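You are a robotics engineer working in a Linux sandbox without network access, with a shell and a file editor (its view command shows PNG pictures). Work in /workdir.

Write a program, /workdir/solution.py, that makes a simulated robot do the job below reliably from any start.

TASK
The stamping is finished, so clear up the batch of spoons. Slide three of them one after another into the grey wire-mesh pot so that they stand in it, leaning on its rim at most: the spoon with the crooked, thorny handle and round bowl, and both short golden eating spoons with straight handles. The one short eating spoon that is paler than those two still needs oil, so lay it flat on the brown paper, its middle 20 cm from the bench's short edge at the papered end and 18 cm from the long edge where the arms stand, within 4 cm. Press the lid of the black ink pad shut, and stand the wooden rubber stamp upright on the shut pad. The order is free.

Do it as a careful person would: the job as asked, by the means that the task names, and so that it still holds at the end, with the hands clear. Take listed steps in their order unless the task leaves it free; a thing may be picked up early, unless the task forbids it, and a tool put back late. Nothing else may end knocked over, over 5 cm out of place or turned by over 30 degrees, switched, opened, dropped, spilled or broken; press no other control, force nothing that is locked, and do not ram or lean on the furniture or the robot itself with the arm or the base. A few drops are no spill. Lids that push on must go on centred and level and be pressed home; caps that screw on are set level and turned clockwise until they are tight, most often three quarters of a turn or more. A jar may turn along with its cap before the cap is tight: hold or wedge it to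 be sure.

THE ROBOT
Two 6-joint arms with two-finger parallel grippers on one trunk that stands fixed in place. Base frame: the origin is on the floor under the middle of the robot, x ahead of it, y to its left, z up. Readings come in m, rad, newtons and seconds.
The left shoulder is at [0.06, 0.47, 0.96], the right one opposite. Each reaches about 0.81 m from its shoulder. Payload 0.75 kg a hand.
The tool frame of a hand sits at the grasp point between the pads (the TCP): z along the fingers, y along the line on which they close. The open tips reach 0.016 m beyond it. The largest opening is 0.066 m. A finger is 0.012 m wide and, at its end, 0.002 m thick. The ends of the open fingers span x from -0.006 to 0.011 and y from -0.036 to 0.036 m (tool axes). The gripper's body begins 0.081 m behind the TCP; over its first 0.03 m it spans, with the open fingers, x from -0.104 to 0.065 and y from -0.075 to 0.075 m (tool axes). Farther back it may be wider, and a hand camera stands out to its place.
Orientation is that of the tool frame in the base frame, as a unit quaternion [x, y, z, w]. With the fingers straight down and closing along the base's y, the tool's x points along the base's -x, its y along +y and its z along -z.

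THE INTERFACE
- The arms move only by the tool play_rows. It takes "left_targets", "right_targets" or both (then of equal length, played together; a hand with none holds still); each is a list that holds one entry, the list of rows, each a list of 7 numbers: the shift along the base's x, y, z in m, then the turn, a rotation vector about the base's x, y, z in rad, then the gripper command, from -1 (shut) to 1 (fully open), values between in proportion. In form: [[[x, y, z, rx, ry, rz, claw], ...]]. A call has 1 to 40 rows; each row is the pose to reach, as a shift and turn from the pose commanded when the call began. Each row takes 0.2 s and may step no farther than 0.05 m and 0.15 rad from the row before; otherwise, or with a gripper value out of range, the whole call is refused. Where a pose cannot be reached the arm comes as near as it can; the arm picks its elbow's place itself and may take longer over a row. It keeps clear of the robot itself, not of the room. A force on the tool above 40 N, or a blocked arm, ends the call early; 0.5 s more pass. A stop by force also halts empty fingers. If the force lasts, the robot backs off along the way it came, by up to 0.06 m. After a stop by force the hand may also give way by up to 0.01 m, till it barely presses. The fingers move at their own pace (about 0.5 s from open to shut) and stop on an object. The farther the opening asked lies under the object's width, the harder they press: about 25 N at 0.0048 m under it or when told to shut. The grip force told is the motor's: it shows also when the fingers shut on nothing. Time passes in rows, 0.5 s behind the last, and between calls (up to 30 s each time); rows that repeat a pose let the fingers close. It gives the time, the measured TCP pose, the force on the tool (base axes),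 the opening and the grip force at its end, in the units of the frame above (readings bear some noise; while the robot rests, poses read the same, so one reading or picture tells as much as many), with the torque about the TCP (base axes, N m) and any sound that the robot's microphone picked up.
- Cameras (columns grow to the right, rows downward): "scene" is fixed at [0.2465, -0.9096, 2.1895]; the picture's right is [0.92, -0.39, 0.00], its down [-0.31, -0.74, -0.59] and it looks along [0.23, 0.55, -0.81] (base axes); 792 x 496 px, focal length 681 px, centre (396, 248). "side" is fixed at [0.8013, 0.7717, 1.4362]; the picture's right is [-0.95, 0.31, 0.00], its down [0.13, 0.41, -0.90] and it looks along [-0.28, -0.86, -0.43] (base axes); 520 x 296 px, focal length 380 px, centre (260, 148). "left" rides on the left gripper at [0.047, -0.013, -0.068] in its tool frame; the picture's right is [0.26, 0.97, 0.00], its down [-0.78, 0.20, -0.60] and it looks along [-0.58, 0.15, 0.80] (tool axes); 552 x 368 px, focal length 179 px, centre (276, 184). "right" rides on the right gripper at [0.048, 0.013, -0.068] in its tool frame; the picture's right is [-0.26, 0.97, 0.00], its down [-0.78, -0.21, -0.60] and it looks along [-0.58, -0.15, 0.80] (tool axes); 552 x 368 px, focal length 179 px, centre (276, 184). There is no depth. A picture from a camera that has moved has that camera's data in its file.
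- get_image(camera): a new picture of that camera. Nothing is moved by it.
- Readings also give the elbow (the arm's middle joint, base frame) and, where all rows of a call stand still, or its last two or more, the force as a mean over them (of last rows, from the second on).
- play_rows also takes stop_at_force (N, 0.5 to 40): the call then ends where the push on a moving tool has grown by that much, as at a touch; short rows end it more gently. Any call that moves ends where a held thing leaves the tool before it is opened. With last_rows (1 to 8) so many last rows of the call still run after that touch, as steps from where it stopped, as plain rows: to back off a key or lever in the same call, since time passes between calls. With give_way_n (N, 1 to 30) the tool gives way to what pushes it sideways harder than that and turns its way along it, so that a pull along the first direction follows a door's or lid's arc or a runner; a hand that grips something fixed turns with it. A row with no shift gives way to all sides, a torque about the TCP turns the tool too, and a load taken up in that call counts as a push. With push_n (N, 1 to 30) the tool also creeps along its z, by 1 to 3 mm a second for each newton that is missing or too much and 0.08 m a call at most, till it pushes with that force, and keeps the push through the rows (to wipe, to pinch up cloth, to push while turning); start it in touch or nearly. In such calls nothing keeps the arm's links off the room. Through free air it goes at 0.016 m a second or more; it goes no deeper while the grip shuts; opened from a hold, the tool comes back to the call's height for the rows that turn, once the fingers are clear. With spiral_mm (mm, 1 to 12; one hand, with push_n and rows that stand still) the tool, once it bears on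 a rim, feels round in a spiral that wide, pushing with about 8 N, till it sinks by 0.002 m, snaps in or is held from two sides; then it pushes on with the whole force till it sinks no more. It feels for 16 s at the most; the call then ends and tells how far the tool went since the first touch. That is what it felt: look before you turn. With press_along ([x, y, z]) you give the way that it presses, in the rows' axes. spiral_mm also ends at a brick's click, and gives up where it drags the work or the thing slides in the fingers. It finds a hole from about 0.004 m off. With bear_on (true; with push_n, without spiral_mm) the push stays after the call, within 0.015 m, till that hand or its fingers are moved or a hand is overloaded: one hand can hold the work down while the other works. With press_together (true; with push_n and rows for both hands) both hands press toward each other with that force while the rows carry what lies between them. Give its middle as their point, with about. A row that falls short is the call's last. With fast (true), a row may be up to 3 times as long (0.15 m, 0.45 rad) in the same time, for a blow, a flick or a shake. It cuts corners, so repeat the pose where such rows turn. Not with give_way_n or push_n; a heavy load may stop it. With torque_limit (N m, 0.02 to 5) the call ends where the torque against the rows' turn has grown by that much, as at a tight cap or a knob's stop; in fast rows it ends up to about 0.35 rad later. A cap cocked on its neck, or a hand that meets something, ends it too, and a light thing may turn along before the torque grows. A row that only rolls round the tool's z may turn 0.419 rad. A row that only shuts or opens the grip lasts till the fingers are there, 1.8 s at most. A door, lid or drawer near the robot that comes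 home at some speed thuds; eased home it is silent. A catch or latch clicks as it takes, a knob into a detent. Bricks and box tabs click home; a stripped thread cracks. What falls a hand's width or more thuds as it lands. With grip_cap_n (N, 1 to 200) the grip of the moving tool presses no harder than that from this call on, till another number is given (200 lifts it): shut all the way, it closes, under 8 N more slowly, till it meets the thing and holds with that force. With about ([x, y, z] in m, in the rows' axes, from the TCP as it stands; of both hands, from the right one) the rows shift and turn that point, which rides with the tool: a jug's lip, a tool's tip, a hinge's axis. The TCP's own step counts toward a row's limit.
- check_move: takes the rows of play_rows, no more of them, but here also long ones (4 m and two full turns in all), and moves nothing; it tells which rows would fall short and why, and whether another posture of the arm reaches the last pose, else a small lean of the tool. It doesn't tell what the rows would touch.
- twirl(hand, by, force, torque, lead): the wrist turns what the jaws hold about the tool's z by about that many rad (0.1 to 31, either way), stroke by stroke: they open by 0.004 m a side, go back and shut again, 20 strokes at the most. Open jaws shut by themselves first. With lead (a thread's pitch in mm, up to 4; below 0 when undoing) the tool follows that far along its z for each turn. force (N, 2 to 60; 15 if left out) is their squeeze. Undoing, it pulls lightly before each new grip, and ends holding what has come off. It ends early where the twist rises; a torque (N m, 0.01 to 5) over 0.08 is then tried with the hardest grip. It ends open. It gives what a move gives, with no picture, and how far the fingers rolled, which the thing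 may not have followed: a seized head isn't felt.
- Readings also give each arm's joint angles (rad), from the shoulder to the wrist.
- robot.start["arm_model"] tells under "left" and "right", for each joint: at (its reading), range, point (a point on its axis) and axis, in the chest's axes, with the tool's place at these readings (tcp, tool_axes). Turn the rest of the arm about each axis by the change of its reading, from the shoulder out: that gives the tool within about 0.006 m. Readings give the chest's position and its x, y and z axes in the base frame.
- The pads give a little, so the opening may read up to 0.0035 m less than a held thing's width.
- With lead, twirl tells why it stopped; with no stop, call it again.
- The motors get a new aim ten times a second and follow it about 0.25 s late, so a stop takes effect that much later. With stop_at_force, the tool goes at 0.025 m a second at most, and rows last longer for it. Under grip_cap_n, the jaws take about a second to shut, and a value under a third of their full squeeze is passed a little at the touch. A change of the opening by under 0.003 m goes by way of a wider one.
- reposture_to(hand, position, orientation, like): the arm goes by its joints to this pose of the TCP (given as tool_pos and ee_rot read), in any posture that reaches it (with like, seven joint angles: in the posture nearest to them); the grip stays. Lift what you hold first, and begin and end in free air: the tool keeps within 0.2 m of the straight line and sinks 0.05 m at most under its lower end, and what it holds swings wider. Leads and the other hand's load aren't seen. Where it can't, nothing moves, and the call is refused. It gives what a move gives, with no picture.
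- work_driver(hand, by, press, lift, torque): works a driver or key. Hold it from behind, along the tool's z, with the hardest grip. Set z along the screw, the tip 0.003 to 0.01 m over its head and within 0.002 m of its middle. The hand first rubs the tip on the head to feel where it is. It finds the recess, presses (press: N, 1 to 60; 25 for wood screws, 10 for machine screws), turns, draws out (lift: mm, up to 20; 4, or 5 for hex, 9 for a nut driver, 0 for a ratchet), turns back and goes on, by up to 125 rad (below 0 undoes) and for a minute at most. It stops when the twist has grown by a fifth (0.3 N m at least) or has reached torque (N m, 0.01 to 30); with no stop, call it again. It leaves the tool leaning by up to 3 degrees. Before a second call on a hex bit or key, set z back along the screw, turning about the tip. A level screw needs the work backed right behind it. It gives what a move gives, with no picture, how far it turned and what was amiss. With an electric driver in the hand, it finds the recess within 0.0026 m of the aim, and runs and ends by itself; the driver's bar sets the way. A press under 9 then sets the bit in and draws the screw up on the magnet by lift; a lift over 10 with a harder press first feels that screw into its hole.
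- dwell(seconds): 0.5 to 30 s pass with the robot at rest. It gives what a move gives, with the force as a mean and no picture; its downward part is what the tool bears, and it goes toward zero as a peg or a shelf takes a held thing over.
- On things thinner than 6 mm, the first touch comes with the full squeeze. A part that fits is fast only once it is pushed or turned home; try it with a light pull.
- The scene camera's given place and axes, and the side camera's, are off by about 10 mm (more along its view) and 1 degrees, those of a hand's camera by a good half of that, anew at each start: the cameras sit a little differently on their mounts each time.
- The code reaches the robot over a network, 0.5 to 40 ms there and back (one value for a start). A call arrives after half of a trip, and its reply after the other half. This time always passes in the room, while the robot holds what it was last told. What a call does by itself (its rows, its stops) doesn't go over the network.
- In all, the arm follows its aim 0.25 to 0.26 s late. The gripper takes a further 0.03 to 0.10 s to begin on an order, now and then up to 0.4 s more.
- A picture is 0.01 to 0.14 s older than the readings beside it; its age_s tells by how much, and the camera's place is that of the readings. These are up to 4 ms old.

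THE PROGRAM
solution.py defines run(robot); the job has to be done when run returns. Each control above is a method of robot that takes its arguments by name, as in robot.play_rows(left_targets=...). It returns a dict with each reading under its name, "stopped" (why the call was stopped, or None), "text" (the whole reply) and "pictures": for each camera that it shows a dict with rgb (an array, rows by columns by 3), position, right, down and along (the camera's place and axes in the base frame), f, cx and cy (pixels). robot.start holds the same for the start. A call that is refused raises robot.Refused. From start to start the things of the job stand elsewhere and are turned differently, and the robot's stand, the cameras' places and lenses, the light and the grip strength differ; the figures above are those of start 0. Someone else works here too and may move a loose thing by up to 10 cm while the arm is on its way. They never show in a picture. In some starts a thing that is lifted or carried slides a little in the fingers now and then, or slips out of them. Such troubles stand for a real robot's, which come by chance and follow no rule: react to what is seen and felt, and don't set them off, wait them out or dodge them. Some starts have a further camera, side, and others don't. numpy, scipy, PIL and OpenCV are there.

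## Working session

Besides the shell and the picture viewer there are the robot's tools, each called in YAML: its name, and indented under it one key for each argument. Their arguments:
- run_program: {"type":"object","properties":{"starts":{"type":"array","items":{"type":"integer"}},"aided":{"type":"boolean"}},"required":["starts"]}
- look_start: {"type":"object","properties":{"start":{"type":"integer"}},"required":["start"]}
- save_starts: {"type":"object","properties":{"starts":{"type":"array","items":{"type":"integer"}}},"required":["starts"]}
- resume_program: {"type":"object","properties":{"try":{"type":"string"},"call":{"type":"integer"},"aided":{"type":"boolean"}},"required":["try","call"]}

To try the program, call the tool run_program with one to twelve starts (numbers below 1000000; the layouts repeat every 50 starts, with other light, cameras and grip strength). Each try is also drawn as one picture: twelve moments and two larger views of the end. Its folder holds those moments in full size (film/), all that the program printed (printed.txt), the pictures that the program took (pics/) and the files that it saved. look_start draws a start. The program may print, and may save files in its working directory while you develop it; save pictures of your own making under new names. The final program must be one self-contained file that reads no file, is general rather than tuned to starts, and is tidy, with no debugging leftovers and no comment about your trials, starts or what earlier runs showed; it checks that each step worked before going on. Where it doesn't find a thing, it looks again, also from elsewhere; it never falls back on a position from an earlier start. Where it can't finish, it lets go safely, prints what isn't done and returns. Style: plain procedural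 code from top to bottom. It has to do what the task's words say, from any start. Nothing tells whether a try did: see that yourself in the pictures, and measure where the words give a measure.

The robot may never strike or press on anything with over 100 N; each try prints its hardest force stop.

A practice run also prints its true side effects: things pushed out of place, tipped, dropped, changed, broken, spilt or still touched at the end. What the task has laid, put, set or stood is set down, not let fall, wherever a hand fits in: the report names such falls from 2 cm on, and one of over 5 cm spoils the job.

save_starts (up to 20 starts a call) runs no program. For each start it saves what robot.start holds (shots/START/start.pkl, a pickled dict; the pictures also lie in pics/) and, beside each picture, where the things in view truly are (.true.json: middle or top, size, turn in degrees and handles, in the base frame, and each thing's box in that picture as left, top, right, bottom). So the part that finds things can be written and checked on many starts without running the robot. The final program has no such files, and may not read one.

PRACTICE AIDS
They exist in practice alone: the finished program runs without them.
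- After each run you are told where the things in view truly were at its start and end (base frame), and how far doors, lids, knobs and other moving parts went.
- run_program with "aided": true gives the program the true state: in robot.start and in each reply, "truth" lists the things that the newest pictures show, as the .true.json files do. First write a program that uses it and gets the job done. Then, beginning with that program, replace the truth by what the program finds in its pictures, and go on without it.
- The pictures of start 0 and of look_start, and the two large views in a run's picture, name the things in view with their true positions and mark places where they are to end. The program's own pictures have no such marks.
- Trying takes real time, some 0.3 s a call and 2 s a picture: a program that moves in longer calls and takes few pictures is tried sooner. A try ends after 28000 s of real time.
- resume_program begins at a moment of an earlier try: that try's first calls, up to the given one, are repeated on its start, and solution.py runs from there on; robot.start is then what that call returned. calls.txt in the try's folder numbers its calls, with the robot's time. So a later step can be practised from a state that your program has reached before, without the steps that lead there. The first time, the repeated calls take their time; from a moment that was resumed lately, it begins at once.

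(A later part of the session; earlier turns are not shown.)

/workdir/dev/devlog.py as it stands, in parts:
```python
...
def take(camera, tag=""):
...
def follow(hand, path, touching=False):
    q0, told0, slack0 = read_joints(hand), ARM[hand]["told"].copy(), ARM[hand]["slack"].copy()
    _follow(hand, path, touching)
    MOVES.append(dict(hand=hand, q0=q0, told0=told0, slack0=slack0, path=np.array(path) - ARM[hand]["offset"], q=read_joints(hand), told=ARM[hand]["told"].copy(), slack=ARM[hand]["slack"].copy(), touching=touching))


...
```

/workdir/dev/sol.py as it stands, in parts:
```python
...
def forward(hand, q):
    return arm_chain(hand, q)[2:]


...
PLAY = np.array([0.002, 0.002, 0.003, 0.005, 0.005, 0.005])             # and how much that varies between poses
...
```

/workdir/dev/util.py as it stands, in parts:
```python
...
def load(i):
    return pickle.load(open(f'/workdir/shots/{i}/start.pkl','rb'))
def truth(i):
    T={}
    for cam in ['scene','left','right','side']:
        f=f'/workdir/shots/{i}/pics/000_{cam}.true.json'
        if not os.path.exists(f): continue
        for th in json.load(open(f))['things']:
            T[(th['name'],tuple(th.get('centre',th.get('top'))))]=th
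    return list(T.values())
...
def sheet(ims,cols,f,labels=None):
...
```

run_program:
  starts: [0]
  aided: true

```text
start 0: the program ran to its end; ended at 166 s after 136 calls; force stops 0; side effects: none; picture: runs/011_start0/film.png
truly, at the start (base frame, m): round thorn spoon middle [0.581, -0.17, 0.889], turned 162.0 degrees; brush pot top [0.386, -0.062, 0.884], turned -34.0 degrees; finished eating spoon middle [0.472, 0.055, 0.886], turned 10.0 degrees; finished eating spoon middle [0.49, -0.26, 0.886], turned 0.0 degrees; sanded eating spoon middle [0.49, -0.32, 0.886], turned 0.0 degrees; papered oiling area top [0.73, -0.12, 0.88], turned 90.0 degrees; ink pad lid middle [0.463, 0.223, 0.924], turned to 100.5 degrees (shut 0.0, open 180.0); rubber stamp middle [0.311, 0.065, 0.919], turned 55.0 degrees; ink pad middle [0.419, 0.201, 0.887], turned -64.0 degrees; brush pot middle [0.386, -0.062, 0.929], turned -34.0 degrees; oil pump middle [0.475, 0.4, 1.074], slid to -0.0 (shut 0.0, open 0.013)
truly, at the end (base frame, m): round thorn spoon middle [0.579, -0.175, 0.889], turned 162.0 degrees; finished eating spoon middle [0.469, 0.05, 0.886], turned 10.0 degrees; finished eating spoon middle [0.492, -0.256, 0.886], turned -3.0 degrees; sanded eating spoon middle [0.49, -0.326, 0.886], turned 1.0 degrees; papered oiling area top [0.73, -0.12, 0.88], turned 90.0 degrees; ink pad lid middle [0.42, 0.201, 0.895], turned to -0.0 degrees (shut 0.0, open 180.0); rubber stamp middle [0.42, 0.202, 0.936], turned 107.0 degrees; ink pad middle [0.419, 0.2, 0.887], turned -64.0 degrees; oil pump middle [0.475, 0.4, 1.074], slid to -0.0 (shut 0.0, open 0.013); warming plate plug middle [0.365, 0.66, 0.975], turned 90.0 degrees;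 warming plate cord middle [0.401, 0.612, 0.894]; brush pot middle [0.383, -0.069, 0.929], turned -34.0 degrees
truly, parts that move: ink pad lid turns from 0 (shut) to 180 (open) degrees: 100.5 at the start, -0 to 100.5 on the way, -0 at the end; oil pump slides from 0 (shut) to 13 (open) mm: -0 at the start, -0 to -0 on the way, -0 at the end
nded eating spoon [0.49, -0.326, 0.886] 1.0 0 [0.88, 0.892] 
    after long cooking spoon [0.879, -0.162, 0.888] 173.0 0 [0.88, 0.896] 
touch [np.float64(21.0), np.float64(11.0), np.float64(7.7), np.float64(3.5), np.float64(4.8), np.float64(1.7), np.float64(1.0), np.float64(1.0)]
touch [np.float64(21.5), np.float64(11.4), np.float64(5.8), np.float64(5.3), np.float64(2.7), np.float64(0.1), np.float64(0.1), np.float64(0.1)]
lid 0.02988054786592778 left [-2.000e-03 -2.693e+00  2.260e-01 -3.142e+00]
2 [ 0.3 -0.8  0.8] [-0.1 -0.2 -0.2] [(94.5, [0.46, 0.221, 0.925]), (None, [0.419, 0.201, 0.887])] None
3 [1.  0.4 1.1] [-0.1  0.   0.4] [(82.1, [0.453, 0.218, 0.926]), (None, [0.419, 0.201, 0.887])] None
4 [-1.  -0.4 -0.8] [ 0.3  0.2 -0.1] [(65.9, [0.444, 0.213, 0.924]), (None, [0.419, 0.201, 0.887])] None
5 [-0.9  0.   0.5] [ 0.2 -0.1 -0.2] [(53.8, [0.437, 0.21, 0.922]), (None, [0.419, 0.201, 0.887])] None
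6 [ 0.3 -0.   0. ] [-0.3 -0.4 -0.1] [(39.7, [0.43, 0.207, 0.917]), (None, [0.419, 0.201, 0.887])] None
7 [ 0.2 -0.3  1.4] [-0.   0.1 -0.2] [(-0.0, [0.419, 0.201, 0.895]), (None, [0.419, 0.201, 0.887])] None
8 [-0.1  0.8  0.7] [ 0.1 -0.  -0.1] [(-0.0, [0.419, 0.201, 0.895]), (None, [0.419, 0.201, 0.887])] None
9 [-0.3  0.9  3.2] [-0.3 -0.3  0.3] [(-0.0, [0.419, 0.201, 0.895]), (None, [0.419, 0.201, 0.887])] None
-0.004 [-0.3  0.9  2.6] [-0.3 -0.3  0.3] [(-0.0, [0.42, 0.201, 0.895]), (None, [0.419, 0.201, 0.887])] grasp_force: 0.0
right_joint angles: [0.517, -0.48, 0.0, 1.682, -0.03, 1.927, 0.049]
right_elbow: [-0.0125, -0.5149, 1.2538]
left joints allow a turn about the tool's z of: [3.84, -2.094]
chest position: [-0.0002, 0.0002, 0.9599]
chest axes: [[1.0, 0.0, 0.0003], [0.0, 1.0, 0.0], [-0.0003, 0.0, 1.0]]
-0.008 [-0.1  0.6  2.5] [-0.5 -0.5  0.1] [(-0.0, [0.42, 0.201, 0.895]), (None, [0.419, 0.201, 0.887])] grasp_force: 0.1
right_joint angles: [0.517, -0.48, 0.0, 1.682, -0.03, 1.927, 0.049]
right_elbow: [-0.0125, -0.5149, 1.2538]
left joints allow a turn about the tool's z of: [3.84, -2.094]
chest position: [-0.0003, 0.0002, 0.9599]
chest axes: [[1.0, 0.0, 0.0004], [0.0, 1.0, 0.0], [-0.0004, 0.0, 1.0]]
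    lid ink pad lid [0.42, 0.201, 0.895] None None None -0.0
    lid ink pad [0.419, 0.201, 0.887] -64.0 0 [0.88, 0.894] 
stamp 0.0394313382119355 left [ 1.76   0.    -0.9    1.873]
gap 0.0302 [-0.  -1.2  4.5] [-0.3 -0.5  0.2]
    over rubber stamp [0.418, 0.204, 0.974] 107.0 1 [0.935, 1.014] 
[0.41754687 0.20259    0.93539917]
set [0.7 0.4 0.5] [ 0.3 -0.  -0. ]
```

```bash
cd /workdir; head -24 runs/011_start0/printed.txt | cut -c1-200
```

```text
golden spoon 2 -0.07 gap 0.0162 [-0.   1.   4.5] [ 0.1 -0.  -0.7]
golden spoon 2 -0.05 gap 0.0152 [-0.3 -1.6  2.3] [-0.   0.2  0.2]
golden spoon 2 -0.03 gap 0.0134 [-0.2 -2.5  2.5] [ 0.   0.5 -0.6]
golden spoon 2 -0.015 gap 0.0157 [0.7 0.6 4.8] [-0.2 -0.2 -0.4]
golden spoon 2 -0.005 gap 0.0177 [ 2.1 -1.3  5.5] [-0.2 -0.4 -0.7]
golden spoon 2 0.015 gap 0.0203 [ 1.2 -1.4  4.8] [-0. -0. -0.]
golden spoon 2 0.025 gap 0.0223 [2.1 1.1 5.1] [-0.2 -0.2  0.2]
golden spoon 2 0.057 gap 0.0391 [-0.7 -2.5  4.1] [-0.3 -0.3  0.4]
    after round thorn spoon [0.579, -0.175, 0.889] 162.0 0 [0.88, 0.898] 
    after finished eating spoon [0.469, 0.05, 0.886] 10.0 0 [0.88, 0.893] 
    after finished eating spoon [0.492, -0.256, 0.886] -3.0 0 [0.88, 0.893] 
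    after sanded eating spoon [0.49, -0.326, 0.886] 1.0 0 [0.88, 0.892] 
    after long cooking spoon [0.879, -0.162, 0.888] 173.0 0 [0.88, 0.896] 
touch [np.float64(21.0), np.float64(11.0), np.float64(7.7), np.float64(3.5), np.float64(4.8), np.float64(1.7), np.float64(1.0), np.float64(1.0)]
touch [np.float64(21.5), np.float64(11.4), np.float64(5.8), np.float64(5.3), np.float64(2.7), np.float64(0.1), np.float64(0.1), np.float64(0.1)]
lid 0.02988054786592778 left [-2.000e-03 -2.693e+00  2.260e-01 -3.142e+00]
2 [ 0.3 -0.8  0.8] [-0.1 -0.2 -0.2] [(94.5, [0.46, 0.221, 0.925]), (None, [0.419, 0.201, 0.887])] None
3 [1.  0.4 1.1] [-0.1  0.   0.4] [(82.1, [0.453, 0.218, 0.926]), (None, [0.419, 0.201, 0.887])] None
4 [-1.  -0.4 -0.8] [ 0.3  0.2 -0.1] [(65.9, [0.444, 0.213, 0.924]), (None, [0.419, 0.201, 0.887])] None
5 [-0.9  0.   0.5] [ 0.2 -0.1 -0.2] [(53.8, [0.437, 0.21, 0.922]), (None, [0.419, 0.201, 0.887])] None
6 [ 0.3 -0.   0. ] [-0.3 -0.4 -0.1] [(39.7, [0.43, 0.207, 0.917]), (None, [0.419, 0.201, 0.887])] None
7 [ 0.2 -0.3  1.4] [-0.   0.1 -0.2] [(-0.0, [0.419, 0.201, 0.895]), (None, [0.419, 0.201, 0.887])] None
8 [-0.1  0.8  0.7] [ 0.1 -0.  -0.1] [(-0.0, [0.419, 0.201, 0.895]), (None, [0.419, 0.201, 0.887])] None
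9 [-0.3  0.9  3.2] [-0.3 -0.3  0.3] [(-0.0, [0.419, 0.201, 0.895]), (None, [0.419, 0.201, 0.887])] None
```

```bash
cd /workdir/dev; cat > fr.py <<'EOF'
from util import *
import sol as S, sys
run=sys.argv[1]
LOG,ARM,STATE=pickle.load(open(f'../runs/{run}/log.pkl','rb')); S.ARM.update(ARM); S.STATE.update(STATE)
M=pickle.load(open(f'../runs/{run}/moves.pkl','rb'))
for i,m in enumerate(M):
    if not int(sys.argv[2])<=i<int(sys.argv[3]): continue
    h=m['hand']; off=ARM[h]['offset']; J=[0,1,2,4]
    f=lambda a:' '.join('%5.0f'%(v*1000) for v in a[J])
    print('%3d'%i,h[0],'z %.1f'%((S.forward(h,m['q']+off)[0][2]-0.896)*1000),'want',f(m['path'][-1]-m['q0']),'| cmd',f(m['told']-m['told0']),'| got',f(m['q']-m['q0']),'| lag',f(m['told']-m['q']),'|',m['slack'][J].round(1))
EOF
python fr.py 011_start0 10 55
```

```text
 10 r z 55.1 want    37   727  -110  -625 | cmd    43   759  -126  -628 | got    42   740  -111  -618 | lag    -7     9   -10   -17 | [ 1.  1. -1. -1.]
 11 r z 18.1 want    -6    27    73  -118 | cmd   -13    27    99  -118 | got   -11    28    89  -126 | lag    -8     7     0    -9 | [-1.  1.  1. -1.]
 12 r z 9.2 want     5    15     6   -31 | cmd    12    15     6   -31 | got     7    18     5   -30 | lag    -3     5     1   -10 | [ 1.  1.  1. -1.]
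 13 r z 2.5 want    -2     7    12   -21 | cmd    -4     7    12   -21 | got     0    10     9   -19 | lag    -7     1     4   -12 | [ 0.2  1.   1.  -1. ]
 14 r z 1.7 want    -2    -3     3    -2 | cmd    -4   -34     3    -2 | got     0     0     3    -5 | lag   -12   -32     4    -9 | [-0.6 -0.6  1.  -1. ]
 15 r z 8.6 want   -23    51   -82    32 | cmd   -26    80  -108    44 | got   -24    44   -91    37 | lag   -12     5   -13    -2 | [-1.  1. -1.  1.]
 16 r z 0.3 want     1     7     9    -5 | cmd     4     7    35   -17 | got    -2     9    16   -11 | lag    -5     3     6    -7 | [-0.3  1.   1.  -1. ]
 17 r z 4.1 want   -16    54   -94    39 | cmd   -20    52  -120    51 | got   -12    56  -101    44 | lag   -12     2   -13     0 | [-1.  1. -1.  1.]
 18 r z 1.2 want    -4    -2     7    -5 | cmd    -4   -16    33   -17 | got    -5     2     7    -4 | lag   -10   -16    13   -12 | [-1.   0.2  1.  -1. ]
 19 r z 4.1 want   -15    41   -73    30 | cmd   -13    53   -96    39 | got   -18    37   -71    28 | lag    -8     2   -15     1 | [-1.  1. -1.  1.]
 20 r z 2.9 want     3     4    -2     2 | cmd     7     4    -2     2 | got     2     5    -4     1 | lag    -3     1   -14     2 | [ 0.3  1.  -1.   1. ]
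 21 r z 1.8 want   -12    27   -44    14 | cmd   -13    28   -47    20 | got   -10    27   -40    15 | lag    -9     1   -17     2 | [-1.  1. -1.  1.]
 22 r z 3.0 want    -2     0    -4    -1 | cmd    -2     0    -4    -3 | got    -4     1    -6     0 | lag    -7     0   -15    -1 | [-1.   1.  -1.   0.7]
 23 r z 2.6 want   -16    56   -94    40 | cmd   -16    60  -102    44 | got   -12    56   -93    40 | lag   -10     1   -16     1 | [-1.  1. -1.  1.]
 24 r z 2.9 want    -4     0    -1     0 | cmd    -4     0    -1     0 | got    -5     0    -1     0 | lag    -9     1   -16     1 | [-1.  1. -1.  1.]
 25 r z 2.6 want    -5    31   -54    24 | cmd    -7    33   -56    24 | got    -7    24   -42    16 | lag    -7     8   -28     9 | [-1.  1. -1.  1.]
 26 r z 2.7 want     2     7   -12     8 | cmd     6     7   -12     8 | got     4     9   -16     5 | lag    -5     6   -24    12 | [ 0.  1. -1.  1.]
 27 r z 1.5 want   -27   107  -190    84 | cmd   -30   112  -199    91 | got   -26   113  -197    94 | lag   -10    -0   -17     2 | [-1.  1. -1.  1.]
 28 r z 0.5 want    -1    -6     7   -10 | cmd    -1   -44    33   -22 | got     0   -12    25   -26 | lag   -11   -32    -9     6 | [-1. -1.  1. -1.]
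 29 r z 55.4 want     1   -14  -161   179 | cmd     1   -11  -187   195 | got    -4    -3  -175   188 | lag    -4   -38   -21     9 | [-0.5 -0.7 -1.   1. ]
 30 r z 67.2 want   337  -633   971  -346 | cmd   342  -638   997  -358 | got   344  -646   957  -328 | lag    -6   -30    19   -21 | [ 1. -1.  1. -1.]
 31 r z 20.0 want    -7    55    85  -122 | cmd   -14    93    85  -122 | got   -14    54   101  -134 | lag    -7     9     2    -9 | [-1.  1.  1. -1.]
 32 r z 10.0 want     7    21     6   -30 | cmd    14    21     6   -30 | got    11    28     0   -19 | lag    -4     2     8   -20 | [ 1.  1.  1. -1.]
 33 r z 6.6 want    -4     1    14   -27 | cmd   -11     1    14   -27 | got    -6     2    10   -27 | lag   -10     1    12   -20 | [-1.  1.  1. -1.]
 34 r z 2.5 want     2     2     7    -7 | cmd     4     2     7    -7 | got     0     0    16   -15 | lag    -5     4     3   -12 | [-0.2  1.   1.  -1. ]
 35 r z 3.7 want     2     6    -6     2 | cmd     3     3   -23    -1 | got     4     3    -9     0 | lag    -7     4   -11   -13 | [ 0.5  1.  -1.  -0.1]
 36 r z 0.7 want    -2     6     6    -5 | cmd    -4     3    29   -12 | got     0     2     9    -7 | lag   -11     5     9   -18 | [-0.7  1.   1.  -1. ]
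 37 r z -0.1 want    -2     7     0    -4 | cmd    -1     3     3    -6 | got     0     0     3    -6 | lag   -12     9     9   -18 | [-1.  1.  1. -1.]
 38 r z -0.1 want    -2    11     0    -4 | cmd    -0     3     3    -6 | got     0     0     0     0 | lag   -12    12    12   -25 | [-1.  1.  1. -1.]
 39 r z 63.8 want    -2   -79  -114   199 | cmd     0  -128  -140   216 | got    -2   -89  -118   192 | lag   -10   -26   -10    -1 | [-1. -1. -1.  1.]
 40 r z 55.5 want  -136   339  -463   146 | cmd  -136   377  -463   146 | got  -134   349  -468   152 | lag   -12     2    -5    -7 | [-1.  1. -1.  1.]
 41 r z 21.5 want    -5    18    77  -109 | cmd    -5    18   103  -121 | got    -7    19    87  -113 | lag   -10     0    11   -15 | [-1.  1.  1. -1.]
 42 r z 11.4 want     2    13    13   -33 | cmd     6    13    13   -33 | got     3     9    21   -39 | lag    -8     4     2   -10 | [ 0.  1.  1. -1.]
 43 r z 5.8 want    -1    10    -0    -8 | cmd    -3    10    -2    -8 | got     0    11     2   -13 | lag   -10     3    -1    -5 | [-0.5  1.   0.9 -1. ]
 44 r z 5.3 want    -1     1     1    -1 | cmd    -3     1     2    -1 | got    -5     1     0     0 | lag    -8     3     1    -6 | [-0.9  1.   1.  -1. ]
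 45 r z 2.7 want     4     3     4    -7 | cmd     7     2     3    -6 | got     5     4     3    -6 | lag    -6     2     1    -6 | [ 1.  1.  1. -1.]
 46 r z 0.1 want    -1     1     4    -6 | cmd    -2     2     3    -6 | got     0     2     6    -3 | lag    -8     2    -2    -8 | [ 0.5  1.   1.  -1. ]
 47 r z 0.1 want    -1     2     1    -9 | cmd    -2     2     3    -6 | got     0     0     0    -2 | lag   -10     5     1   -12 | [ 0.  1.  1. -1.]
 48 r z 0.1 want    -1     4     4   -12 | cmd    -2     3     3    -6 | got    -1     0     0    -2 | lag   -10     7     4   -15 | [-0.4  1.   1.  -1. ]
 49 r z 63.0 want     0   -59  -114   171 | cmd     0  -101  -145   193 | got     0   -56  -129   180 | lag   -10   -38   -11    -2 | [-0.4 -1.  -1.   1. ]
 50 r z 265.1 want  -100  -842   299   554 | cmd  -102  -842   325   554 | got   -95  -859   302   545 | lag   -17   -21    12     8 | [-1. -1.  1.  1.]
 51 l z 95.5 want   -70  1098  -808  -122 | cmd   -73  1121  -824  -131 | got   -54  1092  -769  -157 | lag     3    22   -31     9 | [-1.  1. -1. -1.]
 52 l z 103.8 want   -16     6   -39    35 | cmd   -16     6   -39    47 | got   -14    12   -47    40 | lag     1    15   -23    15 | [-1.  1. -1.  1.]
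 53 l z 54.6 want    -2    -7   158  -153 | cmd    -2   -31   184  -165 | got    -2    -3   171  -157 | lag     1   -13   -10     7 | [-1.  -0.3  1.  -1. ]
 54 l z 64.1 want    30   -57    68   -28 | cmd    37   -70    68   -28 | got    31   -58    66   -29 | lag     7   -25    -8     8 | [ 1. -1.  1. -1.]
```

```bash
cd /workdir/dev
python - <<'EOF'
from util import *
LOG,ARM,STATE=pickle.load(open(f'../runs/011_start0/log.pkl','rb'))
I=[i for i,l in enumerate(LOG) if l['view']['camera']!='scene' and l['tag'] in('lid shut','hover stamp','over stamp','after stamp')]
sheet([LOG[i]['view']['rgb'] for i in I],2,'/tmp/a.png',[LOG[i]['tag'] for i in I])
EOF
```

```text
(no output)
```

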